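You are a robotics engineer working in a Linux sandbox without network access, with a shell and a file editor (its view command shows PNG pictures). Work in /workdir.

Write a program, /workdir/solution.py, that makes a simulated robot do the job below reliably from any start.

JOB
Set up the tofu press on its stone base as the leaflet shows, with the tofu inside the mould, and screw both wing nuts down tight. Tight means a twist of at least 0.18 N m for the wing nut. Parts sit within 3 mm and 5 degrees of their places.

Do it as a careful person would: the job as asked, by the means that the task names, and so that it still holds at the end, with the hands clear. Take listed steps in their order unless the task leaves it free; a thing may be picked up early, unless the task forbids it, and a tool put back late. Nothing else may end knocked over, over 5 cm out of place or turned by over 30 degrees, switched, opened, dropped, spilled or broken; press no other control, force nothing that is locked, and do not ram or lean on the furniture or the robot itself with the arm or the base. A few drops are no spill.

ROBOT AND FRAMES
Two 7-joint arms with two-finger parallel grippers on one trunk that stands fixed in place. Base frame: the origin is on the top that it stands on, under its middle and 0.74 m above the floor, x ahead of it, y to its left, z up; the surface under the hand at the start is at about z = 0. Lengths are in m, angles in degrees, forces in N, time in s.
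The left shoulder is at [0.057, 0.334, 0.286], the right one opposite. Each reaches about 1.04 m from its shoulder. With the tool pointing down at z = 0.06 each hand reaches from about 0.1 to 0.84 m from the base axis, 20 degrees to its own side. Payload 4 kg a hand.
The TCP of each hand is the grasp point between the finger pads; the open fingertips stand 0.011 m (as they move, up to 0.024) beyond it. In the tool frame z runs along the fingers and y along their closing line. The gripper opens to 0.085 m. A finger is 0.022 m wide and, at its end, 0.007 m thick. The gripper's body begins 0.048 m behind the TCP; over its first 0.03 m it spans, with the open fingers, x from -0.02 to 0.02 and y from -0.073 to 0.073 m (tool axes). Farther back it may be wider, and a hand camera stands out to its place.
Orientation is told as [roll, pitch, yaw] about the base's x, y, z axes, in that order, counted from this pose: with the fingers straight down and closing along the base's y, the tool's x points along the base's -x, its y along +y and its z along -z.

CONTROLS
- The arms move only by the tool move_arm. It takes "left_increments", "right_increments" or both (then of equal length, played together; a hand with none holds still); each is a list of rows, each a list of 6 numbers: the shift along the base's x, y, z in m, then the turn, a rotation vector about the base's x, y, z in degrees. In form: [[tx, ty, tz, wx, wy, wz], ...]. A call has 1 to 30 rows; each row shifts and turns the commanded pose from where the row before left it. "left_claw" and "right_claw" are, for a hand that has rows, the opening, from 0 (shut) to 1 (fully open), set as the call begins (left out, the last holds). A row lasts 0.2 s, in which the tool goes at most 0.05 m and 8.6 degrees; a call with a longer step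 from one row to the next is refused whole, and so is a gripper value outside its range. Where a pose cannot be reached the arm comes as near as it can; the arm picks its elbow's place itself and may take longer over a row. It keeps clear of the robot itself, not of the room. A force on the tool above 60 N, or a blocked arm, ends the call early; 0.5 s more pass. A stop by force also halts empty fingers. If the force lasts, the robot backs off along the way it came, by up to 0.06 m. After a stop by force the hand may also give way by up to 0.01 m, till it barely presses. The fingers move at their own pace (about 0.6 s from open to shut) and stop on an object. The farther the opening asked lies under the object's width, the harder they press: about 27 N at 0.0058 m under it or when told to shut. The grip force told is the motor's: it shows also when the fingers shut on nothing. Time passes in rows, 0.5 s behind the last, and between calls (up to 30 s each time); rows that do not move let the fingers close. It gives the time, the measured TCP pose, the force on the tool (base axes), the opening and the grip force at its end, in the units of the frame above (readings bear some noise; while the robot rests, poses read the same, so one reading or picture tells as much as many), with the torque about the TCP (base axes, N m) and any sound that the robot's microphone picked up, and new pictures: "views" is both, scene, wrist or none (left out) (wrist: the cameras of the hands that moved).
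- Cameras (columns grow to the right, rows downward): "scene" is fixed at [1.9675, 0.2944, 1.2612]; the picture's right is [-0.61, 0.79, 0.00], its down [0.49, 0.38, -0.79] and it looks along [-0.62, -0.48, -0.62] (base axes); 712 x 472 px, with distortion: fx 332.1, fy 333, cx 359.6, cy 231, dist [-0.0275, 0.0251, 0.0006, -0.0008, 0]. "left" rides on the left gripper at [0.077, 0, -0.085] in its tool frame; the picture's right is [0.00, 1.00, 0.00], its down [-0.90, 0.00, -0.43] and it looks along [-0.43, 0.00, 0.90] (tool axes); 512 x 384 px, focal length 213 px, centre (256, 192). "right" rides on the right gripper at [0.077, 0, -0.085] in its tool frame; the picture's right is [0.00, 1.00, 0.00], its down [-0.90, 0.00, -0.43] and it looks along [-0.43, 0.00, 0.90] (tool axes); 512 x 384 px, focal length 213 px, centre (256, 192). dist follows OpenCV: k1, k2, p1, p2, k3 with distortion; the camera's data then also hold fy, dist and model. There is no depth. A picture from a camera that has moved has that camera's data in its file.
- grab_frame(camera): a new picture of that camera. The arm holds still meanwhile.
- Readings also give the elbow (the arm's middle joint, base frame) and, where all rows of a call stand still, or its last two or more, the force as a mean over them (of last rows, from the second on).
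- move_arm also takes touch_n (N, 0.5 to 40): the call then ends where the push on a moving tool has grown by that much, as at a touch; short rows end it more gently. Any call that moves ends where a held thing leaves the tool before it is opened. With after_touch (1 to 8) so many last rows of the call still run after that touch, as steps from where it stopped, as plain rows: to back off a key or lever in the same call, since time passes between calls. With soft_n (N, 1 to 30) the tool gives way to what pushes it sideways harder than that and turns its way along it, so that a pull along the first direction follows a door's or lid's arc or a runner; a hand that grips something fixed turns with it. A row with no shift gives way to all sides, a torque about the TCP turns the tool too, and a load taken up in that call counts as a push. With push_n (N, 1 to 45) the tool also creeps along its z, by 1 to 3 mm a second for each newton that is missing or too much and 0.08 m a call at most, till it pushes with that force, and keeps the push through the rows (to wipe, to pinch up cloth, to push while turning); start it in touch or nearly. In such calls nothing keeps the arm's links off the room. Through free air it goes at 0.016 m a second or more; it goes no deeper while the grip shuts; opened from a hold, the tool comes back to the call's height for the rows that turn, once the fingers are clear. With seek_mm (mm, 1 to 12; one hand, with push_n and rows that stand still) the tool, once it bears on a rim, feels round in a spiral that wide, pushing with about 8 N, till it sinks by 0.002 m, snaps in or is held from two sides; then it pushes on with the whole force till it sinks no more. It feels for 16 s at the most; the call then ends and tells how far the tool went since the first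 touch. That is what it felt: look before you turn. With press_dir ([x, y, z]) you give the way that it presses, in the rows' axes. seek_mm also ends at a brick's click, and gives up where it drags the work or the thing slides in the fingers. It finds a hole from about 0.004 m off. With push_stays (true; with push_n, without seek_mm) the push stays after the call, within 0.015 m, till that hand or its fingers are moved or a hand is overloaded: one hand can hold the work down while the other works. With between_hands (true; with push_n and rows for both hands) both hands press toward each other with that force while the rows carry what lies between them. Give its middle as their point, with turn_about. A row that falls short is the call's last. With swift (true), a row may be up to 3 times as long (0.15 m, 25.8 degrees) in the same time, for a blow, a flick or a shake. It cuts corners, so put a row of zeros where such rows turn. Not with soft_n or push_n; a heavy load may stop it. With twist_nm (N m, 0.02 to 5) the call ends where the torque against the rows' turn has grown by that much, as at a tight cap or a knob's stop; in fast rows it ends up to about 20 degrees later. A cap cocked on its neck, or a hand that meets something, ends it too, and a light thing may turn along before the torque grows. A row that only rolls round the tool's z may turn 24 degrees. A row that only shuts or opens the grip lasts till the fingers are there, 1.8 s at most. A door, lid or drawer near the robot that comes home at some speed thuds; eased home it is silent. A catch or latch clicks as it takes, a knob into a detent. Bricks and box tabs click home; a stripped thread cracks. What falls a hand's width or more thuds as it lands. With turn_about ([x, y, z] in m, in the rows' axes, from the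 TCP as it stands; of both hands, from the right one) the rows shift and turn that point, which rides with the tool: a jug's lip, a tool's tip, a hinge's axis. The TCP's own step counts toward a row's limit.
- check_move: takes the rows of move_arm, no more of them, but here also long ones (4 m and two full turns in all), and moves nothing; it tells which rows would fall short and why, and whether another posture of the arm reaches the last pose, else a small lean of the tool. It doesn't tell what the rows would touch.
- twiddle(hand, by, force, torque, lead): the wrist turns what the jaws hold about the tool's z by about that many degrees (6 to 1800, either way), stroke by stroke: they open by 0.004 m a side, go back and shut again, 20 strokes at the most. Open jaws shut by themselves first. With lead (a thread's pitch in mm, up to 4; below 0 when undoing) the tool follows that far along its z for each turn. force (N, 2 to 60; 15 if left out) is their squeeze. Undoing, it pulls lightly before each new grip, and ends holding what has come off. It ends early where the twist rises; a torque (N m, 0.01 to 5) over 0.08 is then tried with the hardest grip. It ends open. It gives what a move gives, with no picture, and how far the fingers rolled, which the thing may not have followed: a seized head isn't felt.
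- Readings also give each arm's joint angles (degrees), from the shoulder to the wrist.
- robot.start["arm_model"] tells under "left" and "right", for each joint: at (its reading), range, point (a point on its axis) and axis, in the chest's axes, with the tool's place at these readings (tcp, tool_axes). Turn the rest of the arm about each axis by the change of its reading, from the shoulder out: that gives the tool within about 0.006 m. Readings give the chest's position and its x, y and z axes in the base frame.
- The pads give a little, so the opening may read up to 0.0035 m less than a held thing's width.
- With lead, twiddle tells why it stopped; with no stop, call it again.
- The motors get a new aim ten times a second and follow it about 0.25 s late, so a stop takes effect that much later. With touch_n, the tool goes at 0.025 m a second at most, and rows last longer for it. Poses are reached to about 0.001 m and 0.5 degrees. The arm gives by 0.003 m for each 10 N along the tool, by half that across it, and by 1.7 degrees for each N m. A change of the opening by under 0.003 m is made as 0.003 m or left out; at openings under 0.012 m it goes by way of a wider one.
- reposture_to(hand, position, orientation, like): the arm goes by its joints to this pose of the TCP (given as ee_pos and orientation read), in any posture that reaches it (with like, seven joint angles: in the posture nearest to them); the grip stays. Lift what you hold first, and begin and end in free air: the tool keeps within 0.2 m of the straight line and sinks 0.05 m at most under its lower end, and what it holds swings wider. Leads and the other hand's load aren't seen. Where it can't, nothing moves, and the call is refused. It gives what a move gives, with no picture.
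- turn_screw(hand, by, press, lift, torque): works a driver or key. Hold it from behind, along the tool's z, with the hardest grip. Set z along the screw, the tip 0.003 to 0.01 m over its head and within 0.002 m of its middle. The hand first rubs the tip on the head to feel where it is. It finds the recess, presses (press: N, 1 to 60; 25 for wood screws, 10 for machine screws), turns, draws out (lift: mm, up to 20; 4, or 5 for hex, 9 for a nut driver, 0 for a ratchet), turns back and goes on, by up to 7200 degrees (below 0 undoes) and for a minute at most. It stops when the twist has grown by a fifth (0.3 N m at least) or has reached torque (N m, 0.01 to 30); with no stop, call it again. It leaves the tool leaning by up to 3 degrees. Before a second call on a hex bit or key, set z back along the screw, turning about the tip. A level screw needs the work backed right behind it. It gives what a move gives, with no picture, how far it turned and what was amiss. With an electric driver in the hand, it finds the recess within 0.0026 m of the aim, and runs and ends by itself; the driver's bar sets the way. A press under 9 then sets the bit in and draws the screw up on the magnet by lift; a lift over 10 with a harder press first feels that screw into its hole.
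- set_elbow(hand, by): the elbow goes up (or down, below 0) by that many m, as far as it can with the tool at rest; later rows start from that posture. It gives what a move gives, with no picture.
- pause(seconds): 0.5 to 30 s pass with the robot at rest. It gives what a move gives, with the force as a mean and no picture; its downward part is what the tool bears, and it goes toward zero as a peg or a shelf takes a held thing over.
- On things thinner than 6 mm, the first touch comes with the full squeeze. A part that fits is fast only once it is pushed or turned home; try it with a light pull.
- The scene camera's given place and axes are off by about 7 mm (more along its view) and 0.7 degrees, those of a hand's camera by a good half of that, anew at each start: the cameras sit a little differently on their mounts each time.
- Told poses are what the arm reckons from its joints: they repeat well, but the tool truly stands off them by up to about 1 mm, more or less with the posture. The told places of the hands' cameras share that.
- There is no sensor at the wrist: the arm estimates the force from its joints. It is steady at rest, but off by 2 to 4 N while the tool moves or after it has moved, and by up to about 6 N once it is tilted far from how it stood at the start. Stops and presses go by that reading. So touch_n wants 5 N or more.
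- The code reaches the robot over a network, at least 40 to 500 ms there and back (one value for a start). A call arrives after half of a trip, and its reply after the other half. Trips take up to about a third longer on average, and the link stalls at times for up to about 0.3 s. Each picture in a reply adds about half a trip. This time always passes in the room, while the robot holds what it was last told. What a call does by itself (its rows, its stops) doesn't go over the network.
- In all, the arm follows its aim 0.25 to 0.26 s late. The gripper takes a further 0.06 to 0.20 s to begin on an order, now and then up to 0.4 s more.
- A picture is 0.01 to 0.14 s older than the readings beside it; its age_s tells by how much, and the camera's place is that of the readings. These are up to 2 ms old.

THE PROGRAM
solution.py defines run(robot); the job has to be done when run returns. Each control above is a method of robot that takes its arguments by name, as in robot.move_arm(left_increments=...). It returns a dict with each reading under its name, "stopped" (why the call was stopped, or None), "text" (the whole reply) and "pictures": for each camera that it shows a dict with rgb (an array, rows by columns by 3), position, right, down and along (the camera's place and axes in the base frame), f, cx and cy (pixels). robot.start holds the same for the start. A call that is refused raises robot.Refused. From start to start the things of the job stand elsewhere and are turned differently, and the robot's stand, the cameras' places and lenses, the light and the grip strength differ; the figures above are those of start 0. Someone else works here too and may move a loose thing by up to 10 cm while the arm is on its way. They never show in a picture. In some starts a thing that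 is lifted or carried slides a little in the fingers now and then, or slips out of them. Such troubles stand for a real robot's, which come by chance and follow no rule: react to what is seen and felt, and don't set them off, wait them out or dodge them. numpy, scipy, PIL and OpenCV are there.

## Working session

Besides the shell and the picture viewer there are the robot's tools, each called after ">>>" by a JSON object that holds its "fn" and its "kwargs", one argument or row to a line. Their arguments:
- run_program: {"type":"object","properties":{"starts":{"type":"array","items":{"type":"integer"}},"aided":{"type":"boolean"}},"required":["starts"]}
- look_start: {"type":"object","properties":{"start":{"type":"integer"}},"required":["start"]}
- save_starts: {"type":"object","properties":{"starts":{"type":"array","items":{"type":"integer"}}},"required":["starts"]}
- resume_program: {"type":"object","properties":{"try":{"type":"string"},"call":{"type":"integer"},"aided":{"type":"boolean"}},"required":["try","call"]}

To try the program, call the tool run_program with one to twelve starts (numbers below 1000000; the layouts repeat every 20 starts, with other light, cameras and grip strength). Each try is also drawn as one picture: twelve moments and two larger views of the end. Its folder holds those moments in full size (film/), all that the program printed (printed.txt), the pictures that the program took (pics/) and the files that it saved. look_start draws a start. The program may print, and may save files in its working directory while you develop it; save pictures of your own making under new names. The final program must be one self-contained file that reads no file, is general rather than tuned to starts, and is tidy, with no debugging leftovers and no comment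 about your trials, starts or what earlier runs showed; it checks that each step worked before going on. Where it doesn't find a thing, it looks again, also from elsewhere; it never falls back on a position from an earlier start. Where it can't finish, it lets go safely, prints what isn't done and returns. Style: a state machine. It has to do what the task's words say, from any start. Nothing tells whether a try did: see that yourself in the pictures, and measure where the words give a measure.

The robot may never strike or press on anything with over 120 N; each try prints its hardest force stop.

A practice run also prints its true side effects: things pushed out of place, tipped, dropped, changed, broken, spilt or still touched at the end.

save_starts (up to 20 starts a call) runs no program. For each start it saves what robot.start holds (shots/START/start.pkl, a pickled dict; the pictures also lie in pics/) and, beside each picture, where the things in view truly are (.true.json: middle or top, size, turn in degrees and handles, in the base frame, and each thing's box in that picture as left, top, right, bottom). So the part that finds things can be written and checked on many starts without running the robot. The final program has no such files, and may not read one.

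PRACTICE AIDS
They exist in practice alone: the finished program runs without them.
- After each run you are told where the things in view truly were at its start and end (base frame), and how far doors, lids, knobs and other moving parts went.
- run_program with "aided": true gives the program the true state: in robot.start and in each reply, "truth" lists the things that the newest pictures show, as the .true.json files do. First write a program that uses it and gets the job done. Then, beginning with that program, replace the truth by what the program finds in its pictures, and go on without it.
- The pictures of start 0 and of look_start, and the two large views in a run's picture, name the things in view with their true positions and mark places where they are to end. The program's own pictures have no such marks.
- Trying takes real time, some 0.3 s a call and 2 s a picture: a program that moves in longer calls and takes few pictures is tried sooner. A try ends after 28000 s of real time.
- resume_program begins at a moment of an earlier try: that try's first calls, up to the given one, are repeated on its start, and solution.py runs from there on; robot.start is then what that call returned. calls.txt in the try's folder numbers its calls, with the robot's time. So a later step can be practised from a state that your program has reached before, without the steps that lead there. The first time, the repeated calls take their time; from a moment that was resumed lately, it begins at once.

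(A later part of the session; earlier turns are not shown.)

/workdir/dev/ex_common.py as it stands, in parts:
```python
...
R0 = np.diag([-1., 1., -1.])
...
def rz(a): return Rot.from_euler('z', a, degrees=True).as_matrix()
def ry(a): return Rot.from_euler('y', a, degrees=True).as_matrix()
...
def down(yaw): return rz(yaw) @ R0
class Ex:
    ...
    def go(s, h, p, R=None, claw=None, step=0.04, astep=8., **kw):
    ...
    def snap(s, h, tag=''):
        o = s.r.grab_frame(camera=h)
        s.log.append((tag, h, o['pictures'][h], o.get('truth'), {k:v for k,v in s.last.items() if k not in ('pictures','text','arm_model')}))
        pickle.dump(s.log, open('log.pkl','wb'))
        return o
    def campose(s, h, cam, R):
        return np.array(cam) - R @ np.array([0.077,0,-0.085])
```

>>> {"fn": "run_program", "kwargs": {
  "starts": [0],
  "aided": true
}}

```text
start 0: the program ran to its end; ended at 30 s after 23 calls; force stops 0; side effects: none; picture: runs/003_start0/film.png
truly, at the start (base frame, m): stone press base middle [0.471, 0.059, 0.076], turned -20.0 degrees; drain board middle [0.558, -0.219, 0.019], turned 88.0 degrees; block of tofu middle [0.444, -0.264, 0.023], turned 88.0 degrees; pressing board middle [0.363, -0.261, 0.024], turned 88.0 degrees; round pressure block middle [0.446, -0.144, 0.023], turned 88.0 degrees; press crossbar middle [0.474, 0.45, 0.02], turned -180.0 degrees; long mould board middle [0.489, 0.33, 0.035], turned 90.0 degrees; short mould board middle [0.589, 0.33, 0.035], turned 90.0 degrees; long mould board middle [0.439, 0.33, 0.035], turned 90.0 degrees; short mould board middle [0.539, 0.33, 0.035], turned 90.0 degrees; wing nut middle [0.378, -0.115, 0.014], turned 25.0 degrees; wing nut middle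 [0.342, 0.364, 0.014], turned -170.0 degrees; tofu press leaflet middle [0.184, -0.015, 0.133], turned 93.0 degrees; mould board tray middle [0.474, 0.365, 0.009], turned 90.0 degrees; tofu tray middle [0.478, -0.216, 0.007], turned 88.0 degrees
truly, at the end (base frame, m): stone press base middle [0.471, 0.059, 0.076], turned -20.0 degrees; drain board middle [0.558, -0.219, 0.019], turned 88.0 degrees; block of tofu middle [0.444, -0.264, 0.023], turned 88.0 degrees; pressing board middle [0.363, -0.261, 0.024], turned 88.0 degrees; round pressure block middle [0.446, -0.144, 0.023], turned 88.0 degrees; press crossbar middle [0.474, 0.45, 0.02], turned -180.0 degrees; long mould board middle [0.489, 0.33, 0.035], turned 90.0 degrees; short mould board middle [0.589, 0.33, 0.035], turned 90.0 degrees; long mould board middle [0.439, 0.33, 0.035], turned 90.0 degrees; short mould board middle [0.539, 0.33, 0.035], turned 90.0 degrees; wing nut middle [0.378, -0.115, 0.014], turned 25.0 degrees; wing nut middle [0.342, 0.364, 0.014], turned -170.0 degrees; mould board tray middle [0.474, 0.365, 0.009], turned 90.0 degrees; tofu press leaflet middle [0.184, -0.015, 0.133], turned 93.0 degrees; tofu tray middle [0.478, -0.216, 0.007], turned 88.0 degrees
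go right [ 0.45 -0.05  0.33] err [-0.5  0.1 -0.2] aerr 0.32 F [0.2, 1.2, 0.4] w 0.0851 J [43.0, 23.6, 12.1, 72.6, -4.9, 84.6, 58.7]
go right [ 0.45 -0.05  0.33] err [-0.8  0.2  0.6] aerr 0.51 F [0.2, 0.1, 0.5] w 0.0851 J [54.6, 24.7, 30.4, 73.1, -11.8, 85.5, -24.6]
go right [ 0.3184 -0.015   0.273 ] err [-0.2 -0.6 -0.1] aerr 0.22 F [-0.6, 1.7, 0.1] w 0.0851 J [52.3, 32.1, 24.9, 78.5, -26.2, 98.4, -25.5]
dict_keys(['stopped', 'text', 'taken', 'truth', 'pictures'])
taken
go right [ 0.16   -0.125   0.2692] err [ 0.8 -0.1  0. ] aerr 0.32 F [0.1, 1.0, 1.8] w 0.0851 J [59.0, 7.4, 22.8, 114.5, -19.7, 83.5, -29.2]
go right [ 0.16   -0.015   0.2692] err [-0.  -0.4  0. ] aerr 0.22 F [-0.3, 1.4, 0.0] w 0.0851 J [66.7, 17.4, 20.4, 101.5, -26.8, 84.3, -38.2]
go right [0.16   0.095  0.2692] err [-0.6  0.5 -0.3] aerr 0.4 F [0.4, 0.6, 1.5] w 0.0851 J [70.2, 29.1, 16.8, 83.2, -30.9, 88.3, -47.7]
go right [ 0.2131 -0.125   0.1963] err [0.8 0.3 0.4] aerr 0.22 F [0.1, 1.3, 0.4] w 0.0851 J [51.6, 19.8, 23.2, 114.8, -21.8, 74.9, -16.9]
go right [ 0.2131 -0.015   0.1963] err [ 0.2 -0.6  0.3] aerr 0.28 F [0.0, 0.6, -0.1] w 0.0851 J [59.8, 27.4, 20.1, 102.0, -28.1, 77.7, -27.6]
go right [0.2131 0.095  0.1963] err [-0.4  0.2  0.2] aerr 0.56 F [0.8, 0.2, 0.5] w 0.0851 J [65.6, 37.1, 18.4, 83.7, -32.1, 83.3, -38.2]
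go right [ 0.2426 -0.125   0.1558] err [ 0.2  0.5 -0.4] aerr 0.2 F [1.5, 1.8, 0.4] w 0.0851 J [48.5, 26.9, 23.3, 113.7, -23.7, 70.5, -11.4]
go right [ 0.2426 -0.015   0.1558] err [ 0.3 -0.5  0.4] aerr 0.28 F [0.3, 0.1, 1.3] w 0.0851 J [57.1, 33.3, 20.8, 100.9, -29.5, 74.7, -22.5]
go right [0.2426 0.095  0.1558] err [-0.5 -0.1 -0.3] aerr 0.2 F [1.0, 1.0, 0.8] w 0.0851 J [62.1, 41.9, 17.7, 82.9, -32.7, 80.5, -34.3]
go right [ 0.45 -0.05  0.33] err [ 0.1  0.6 -0.1] aerr 0.33 F [0.3, 0.5, -1.0] w 0.0851 J [53.4, 24.6, 29.1, 73.1, -11.9, 85.3, -25.2]
```

```bash
cd /workdir; ls runs/003_start0 runs/003_start0/pics; cat runs/003_start0/calls.txt | head -8; python3 -c "
import pickle,cv2,numpy as np
L=pickle.load(open('runs/003_start0/log.pkl','rb'))
ims=[l[2]['rgb'][::-1,::-1,::-1] for l in L]
cv2.imwrite('v/a.png',cv2.resize(ims[0],None,fx=3,fy=3,interpolation=cv2.INTER_CUBIC))
cv2.imwrite('v/b.png',np.vstack([np.hstack(ims[1+3*j:4+3*j]) for j in range(3)]))
"
```

```text
runs/003_start0:
calls.txt
film
film.png
log.pkl
pics
printed.txt
solution.py

runs/003_start0/pics:
000_left.json
000_left.png
000_right.json
000_right.png
000_scene.json
000_scene.png
005_right.json
005_right.png
007_right.json
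007_right.png
010_right.json
010_right.png
012_right.json
012_right.png
014_right.json
014_right.png
017_right.json
017_right.png
019_right.json
019_right.png
021_right.json
021_right.png
024_right.json
024_right.png
026_right.json
026_right.png
1 3.0 s move_arm
2 6.1 s move_arm
3 7.5 s move_arm
4 7.7 s grab_frame
5 9.6 s move_arm
6 9.7 s grab_frame
7 11.8 s move_arm
8 12.0 s grab_frame
```

View /workdir/v/b.png

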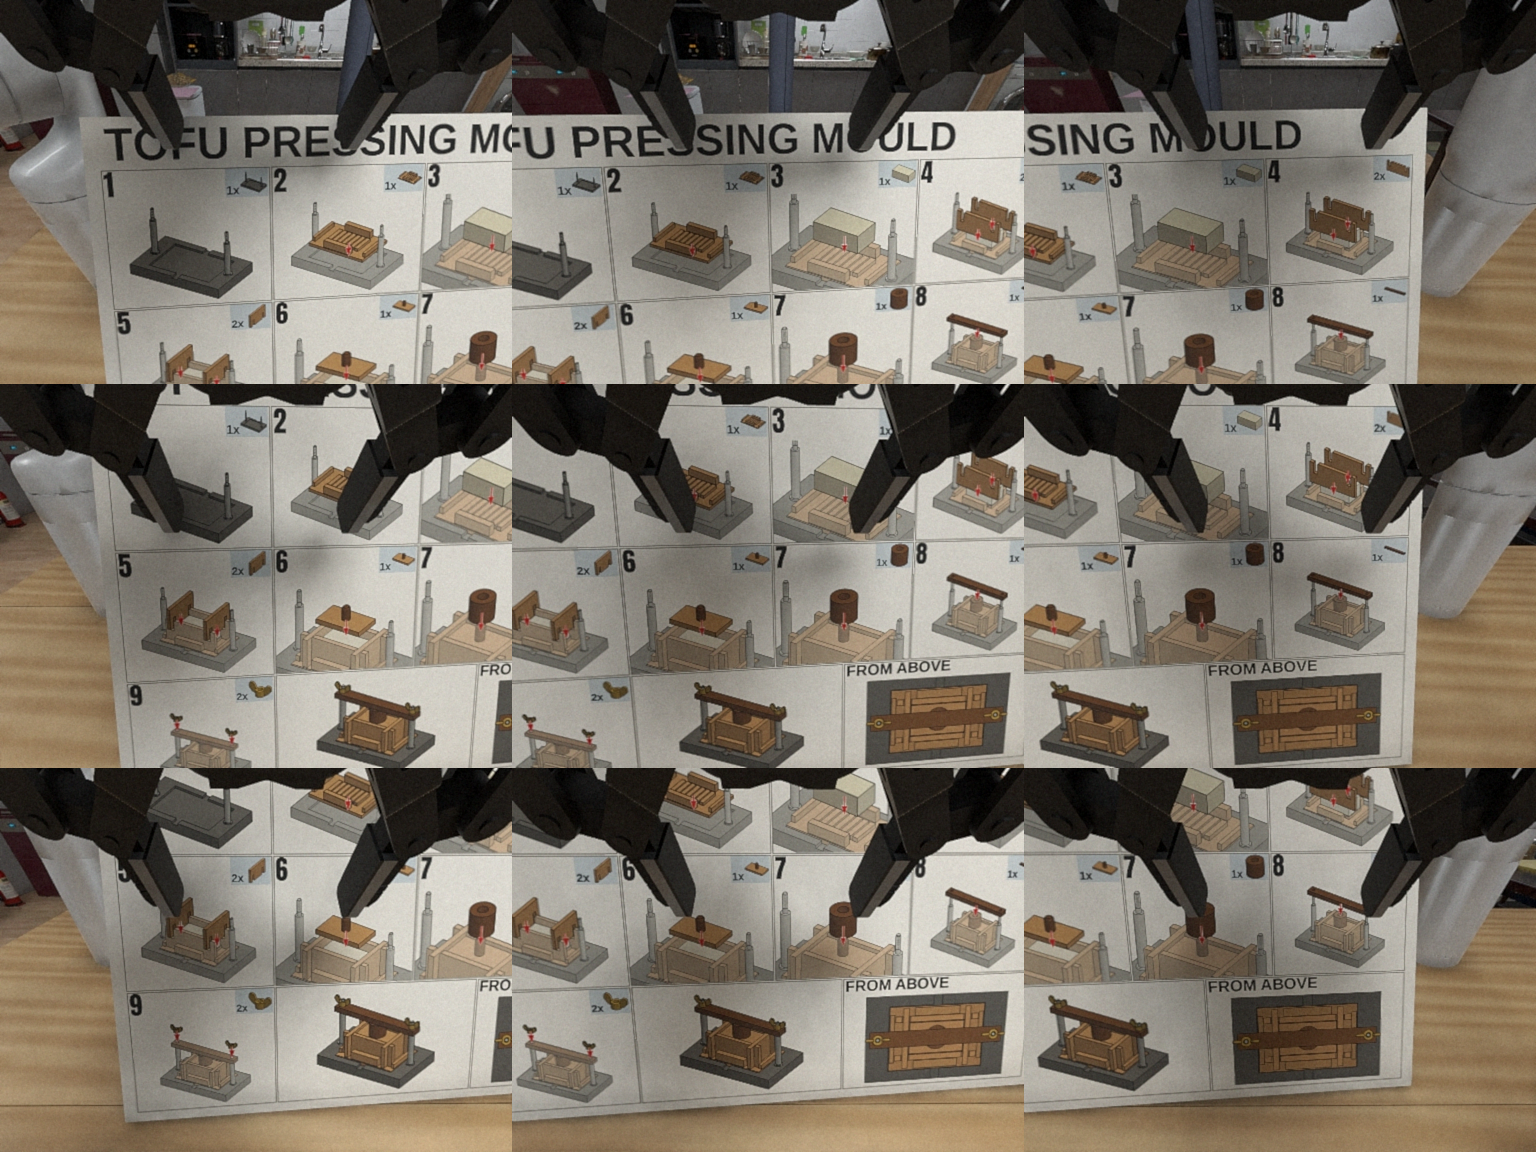

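```bash
cd /workdir; python3 -c "
import pickle,cv2,numpy as np
L=pickle.load(open('runs/003_start0/log.pkl','rb'))
ims=[l[2]['rgb'][::-1,::-1,::-1] for l in L]
def c(i,x,y,w=160,h=120): return cv2.resize(ims[i][y:y+h,x:x+w],None,fx=3.2,fy=3.2,interpolation=cv2.INTER_CUBIC)
cv2.imwrite('v/a.png',np.vstack([np.hstack([c(2,100,180),c(2,260,175),c(3,245,165)]),np.hstack([c(4,120,180),c(5,105,170),c(5,260,170)]),np.hstack([c(7,120,250),c(8,150,215),c(9,200,205)])]))
"
cat > dev/ex2.py <<'EOF'
def look(e,h,target,yaw,tilt,dist,tag):
    """camera axis through target; tilt is the camera axis' angle from the vertical"""
    R=rz(yaw)@ry(25.4-tilt)@R0
    along=R@np.array([-0.43,0,0.903])
    e.go(h,e.campose(h,np.array(target)-along*dist,R),R); e.snap(h,tag)
def run(robot):
    e = Ex(robot)
    h='right'
    D=[0.558,-0.219,0.02]
    for yaw,tilt in ((0,0),(0,30),(-90,0),(-90,35),(-180,30)):
        look(e,h,D,yaw,tilt,0.17,'drain')
    for yaw,tilt in ((-180,0),(-90,30),(0,0)):
        look(e,h,[0.40,-0.26,0.02],yaw,tilt,0.17,'tofu')
    for yaw,tilt in ((0,0),(0,25),(-60,25),(-150,25)):
        look(e,h,[0.40,-0.125,0.012],yaw,tilt,0.155,'nut')
    e.go(h,[0.45,-0.1,0.3],down(-90))
    B=[0.471,0.059,0.02]
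    for yaw,tilt in ((-110,0),(-110,30),(-20,0),(-20,25)):
        look(e,h,B,yaw,tilt,0.29,'base')
    e.go(h,[0.45,-0.2,0.3],down(0))
    h='left'
    M=[0.51,0.33,0.04]
    for yaw,tilt in ((0,0),(0,35),(90,0),(90,30),(180,35)):
        look(e,h,M,yaw,tilt,0.18,'boards')
    look(e,h,[0.589,0.33,0.035],180,50,0.19,'short')
    look(e,h,[0.474,0.45,0.02],90,0,0.19,'bar')
    look(e,h,[0.474,0.45,0.02],90,30,0.19,'bar')
    look(e,h,[0.439,0.33,0.035],0,45,0.19,'long')
    look(e,h,[0.342,0.364,0.012],0,0,0.14,'nut')
    look(e,h,[0.342,0.364,0.012],90,25,0.14,'nut')
    e.go(h,[0.45,0.3,0.3],down(0))
EOF
cat dev/ex_common.py dev/ex2.py > solution.py
```

```text
(no output)
```

View /workdir/v/a.png

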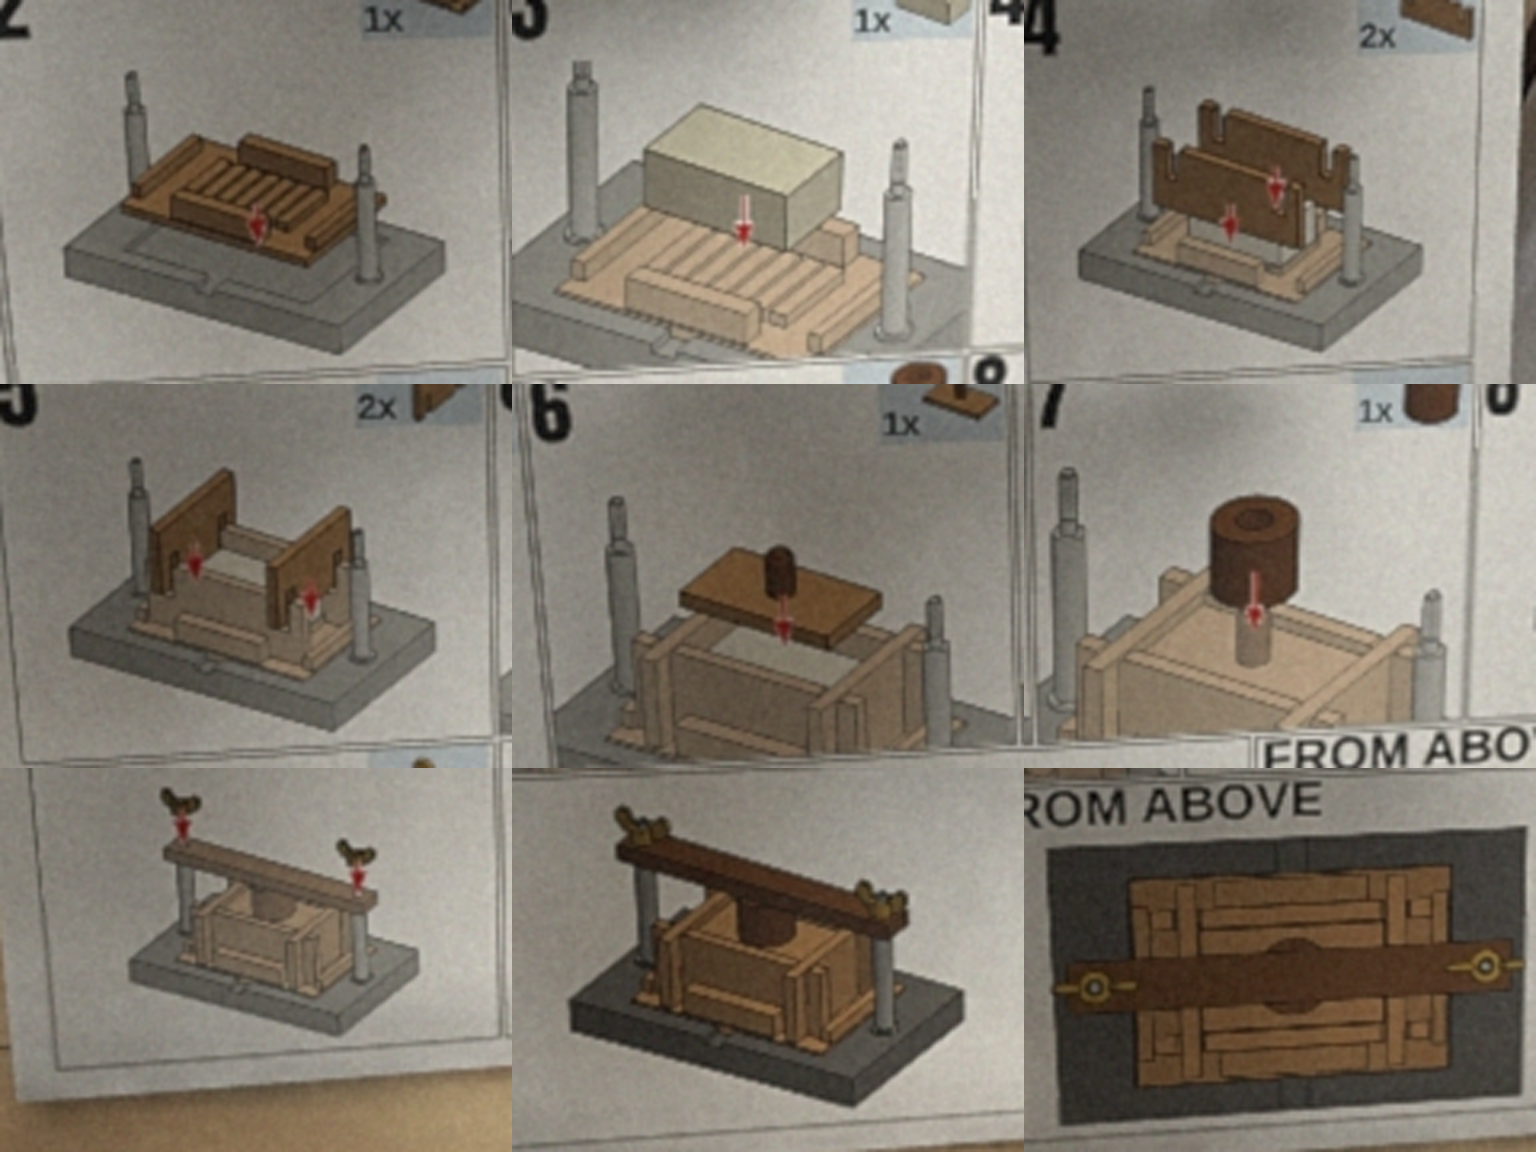

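>>> {"fn": "run_program", "kwargs": {
  "starts": [0],
  "aided": true
}}

```text
start 0: the program ran to its end; ended at 79 s after 57 calls; force stops 0; side effects: none; picture: runs/004_start0/film.png
truly, at the start (base frame, m): stone press base middle [0.471, 0.059, 0.076], turned -20.0 degrees; drain board middle [0.558, -0.219, 0.019], turned 88.0 degrees; block of tofu middle [0.444, -0.264, 0.023], turned 88.0 degrees; pressing board middle [0.363, -0.261, 0.024], turned 88.0 degrees; round pressure block middle [0.446, -0.144, 0.023], turned 88.0 degrees; press crossbar middle [0.474, 0.45, 0.02], turned -180.0 degrees; long mould board middle [0.489, 0.33, 0.035], turned 90.0 degrees; short mould board middle [0.589, 0.33, 0.035], turned 90.0 degrees; long mould board middle [0.439, 0.33, 0.035], turned 90.0 degrees; short mould board middle [0.539, 0.33, 0.035], turned 90.0 degrees; wing nut middle [0.378, -0.115, 0.014], turned 25.0 degrees; wing nut middle [0.342, 0.364, 0.014], turned -170.0 degrees; tofu press leaflet middle [0.184, -0.015, 0.133], turned 93.0 degrees; mould board tray middle [0.474, 0.365, 0.009], turned 90.0 degrees; tofu tray middle [0.478, -0.216, 0.007], turned 88.0 degrees
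truly, at the end (base frame, m): stone press base middle [0.471, 0.059, 0.076], turned -20.0 degrees; drain board middle [0.558, -0.219, 0.019], turned 88.0 degrees; block of tofu middle [0.444, -0.264, 0.023], turned 88.0 degrees; pressing board middle [0.363, -0.261, 0.024], turned 88.0 degrees; round pressure block middle [0.446, -0.144, 0.023], turned 88.0 degrees; press crossbar middle [0.474, 0.45, 0.02], turned -180.0 degrees; long mould board middle [0.489, 0.33, 0.035], turned 90.0 degrees; short mould board middle [0.589, 0.33, 0.035], turned 90.0 degrees; long mould board middle [0.439, 0.33, 0.035], turned 90.0 degrees; short mould board middle [0.539, 0.33, 0.035], turned 90.0 degrees; wing nut middle [0.378, -0.115, 0.014], turned 25.0 degrees; wing nut middle [0.342, 0.364, 0.014], turned -170.0 degrees; tofu tray middle [0.478, -0.216, 0.007], turned 88.0 degrees; mould board tray middle [0.474, 0.365, 0.009], turned 90.0 degrees; tofu press leaflet middle [0.184, -0.015, 0.133], turned 93.0 degrees
1 J [51.1, 33.5, 28.3, 117.7, -27.5, 34.8, 26.2]
go right [ 0.45 -0.1   0.3 ] err [-0.5  0.3  1.1] aerr 0.4 F [0.0, 0.8, 0.6] w 0.0851 J [44.6, 20.6, 20.6, 83.1, -7.3, 77.6, 66.7]
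go right [0.4598 0.0282 0.2002] err [ 0.4 -0.2 -1.6] aerr 0.11 F [0.8, 0.4, -0.9] w 0.0851 J [43.0, 24.6, 13.7, 103.2, -36.1, 37.7, 64.4]
go right [0.4921 0.117  0.1925] err [ 0.1 -0.3  1.4] aerr 0.17 F [-0.2, 0.1, 0.6] w 0.0851 J [54.1, 52.7, 21.2, 45.8, -14.4, 87.6, 30.7]
go right [0.5018 0.0478 0.2002] err [-0.6  1.3 -1.3] aerr 0.24 F [0.6, 2.4, -0.9] w 0.0851 J [28.0, 55.5, -7.2, 43.3, -14.2, 96.8, 127.5]
go right [0.4273 0.0749 0.1972] err [ 1.  -0.8  0.3] aerr 0.46 F [-0.5, 1.3, -0.2] w 0.0851 J [46.7, 37.4, -0.8, 73.7, -0.2, 69.3, 112.5]
go right [ 0.45 -0.2   0.3 ] err [-0.4 -0.3  0.2] aerr 0.17 F [1.7, 0.8, 0.4] w 0.0851 J [18.3, 14.7, 0.2, 90.6, -0.2, 74.5, 162.0]
go left [0.5429 0.33   0.1102] err [ 0.  -0.2 -0.6] aerr 0.14 F [-1.1, 1.6, 0.5] w 0.0851 J [-19.5, 62.4, -48.2, 63.2, 33.7, 94.7, 156.3]
go left [0.4967 0.33   0.1164] err [0.2 0.  0.8] aerr 0.28 F [0.4, 0.2, -1.6] w 0.0851 J [-35.4, 36.9, -51.8, 113.1, 47.7, 41.8, 136.1]
go left [0.51   0.3629 0.1102] err [ 0.1  0.2 -0.5] aerr 0.46 F [1.3, -1.2, -0.2] w 0.0851 J [-46.7, 46.9, -43.4, 96.8, 6.7, 51.2, 97.4]
go left [0.51   0.3234 0.1173] err [ 0.7 -0.5  0.6] aerr 0.14 F [-1.2, 0.5, -1.9] w 0.0851 J [-13.1, 34.9, -25.3, 100.6, 24.4, 50.5, 65.7]
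go left [0.5233 0.33   0.1164] err [ 0.6  0.  -0.6] aerr 0.32 F [-3.8, 0.6, -2.0] w 0.0851 J [-2.3, 39.3, -3.4, 88.1, 2.0, 62.3, -1.5]
go left [0.6293 0.33   0.1118] err [0.2 0.1 0.7] aerr 0.2 F [-0.8, 1.8, 0.1] w 0.0851 J [-0.5, 67.4, -1.6, 32.6, 1.5, 104.6, -0.3]
go left [0.474  0.4829 0.1002] err [-1.1  0.6  0.5] aerr 0.2 F [0.2, -0.1, 0.7] w 0.0851 J [-58.4, 49.0, -40.3, 92.0, 7.6, 59.2, 111.7]
go left [0.474  0.4384 0.1059] err [-0.5  0.1  0.4] aerr 0.27 F [-1.3, 0.2, -3.7] w 0.0851 J [-28.5, 32.8, -24.2, 107.4, 25.4, 44.1, 79.0]
go left [0.4055 0.33   0.115 ] err [-0.3  0.4 -0.5] aerr 0.36 F [1.5, 3.3, -2.6] w 0.0851 J [-26.4, 18.4, -32.0, 139.5, 67.4, 11.6, 112.3]
go left [0.3749 0.364  0.0422] err [ 0.1 -0.8  0.5] aerr 0.7 F [-0.1, 1.5, 1.3] w 0.0851 J [-33.8, 54.7, -46.9, 104.5, 36.0, 67.2, 148.5]
go left [0.342  0.3811 0.0533] err [1.8 1.3 0.3] aerr 0.43 F [-1.1, -0.4, -0.4] w 0.0851 J [-25.6, 28.6, -19.1, 134.0, 25.3, 20.9, 74.5]
go left [0.45 0.3  0.3 ] err [-0.2 -1.2 -0.6] aerr 0.51 F [1.2, 3.5, -0.1] w 0.0851 J [-39.1, 22.2, -61.1, 92.6, 19.8, 77.0, 155.7]
```

```bash
cd /workdir; python3 -c "
import pickle,cv2,numpy as np
L=pickle.load(open('runs/004_start0/log.pkl','rb'))
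print(len(L),[l[0] for l in L])
ims=[]
for i,l in enumerate(L):
    im=cv2.resize(np.ascontiguousarray(l[2]['rgb'][50:300,80:432,::-1]),None,fx=2,fy=2,interpolation=cv2.INTER_CUBIC)
    cv2.putText(im,str(i),(5,25),0,1,(0,0,255),2); ims.append(im)
while len(ims)%3: ims.append(ims[0]*0)
rows=[np.hstack(ims[3*j:3*j+3]) for j in range(len(ims)//3)]
for k in range(3): cv2.imwrite(f'v/c{k}.png',np.vstack(rows[3*k:3*k+3]))
"
```

```text
27 ['drain', 'drain', 'drain', 'drain', 'drain', 'tofu', 'tofu', 'tofu', 'nut', 'nut', 'nut', 'nut', 'base', 'base', 'base', 'base', 'boards', 'boards', 'boards', 'boards', 'boards', 'short', 'bar', 'bar', 'long', 'nut', 'nut']
```

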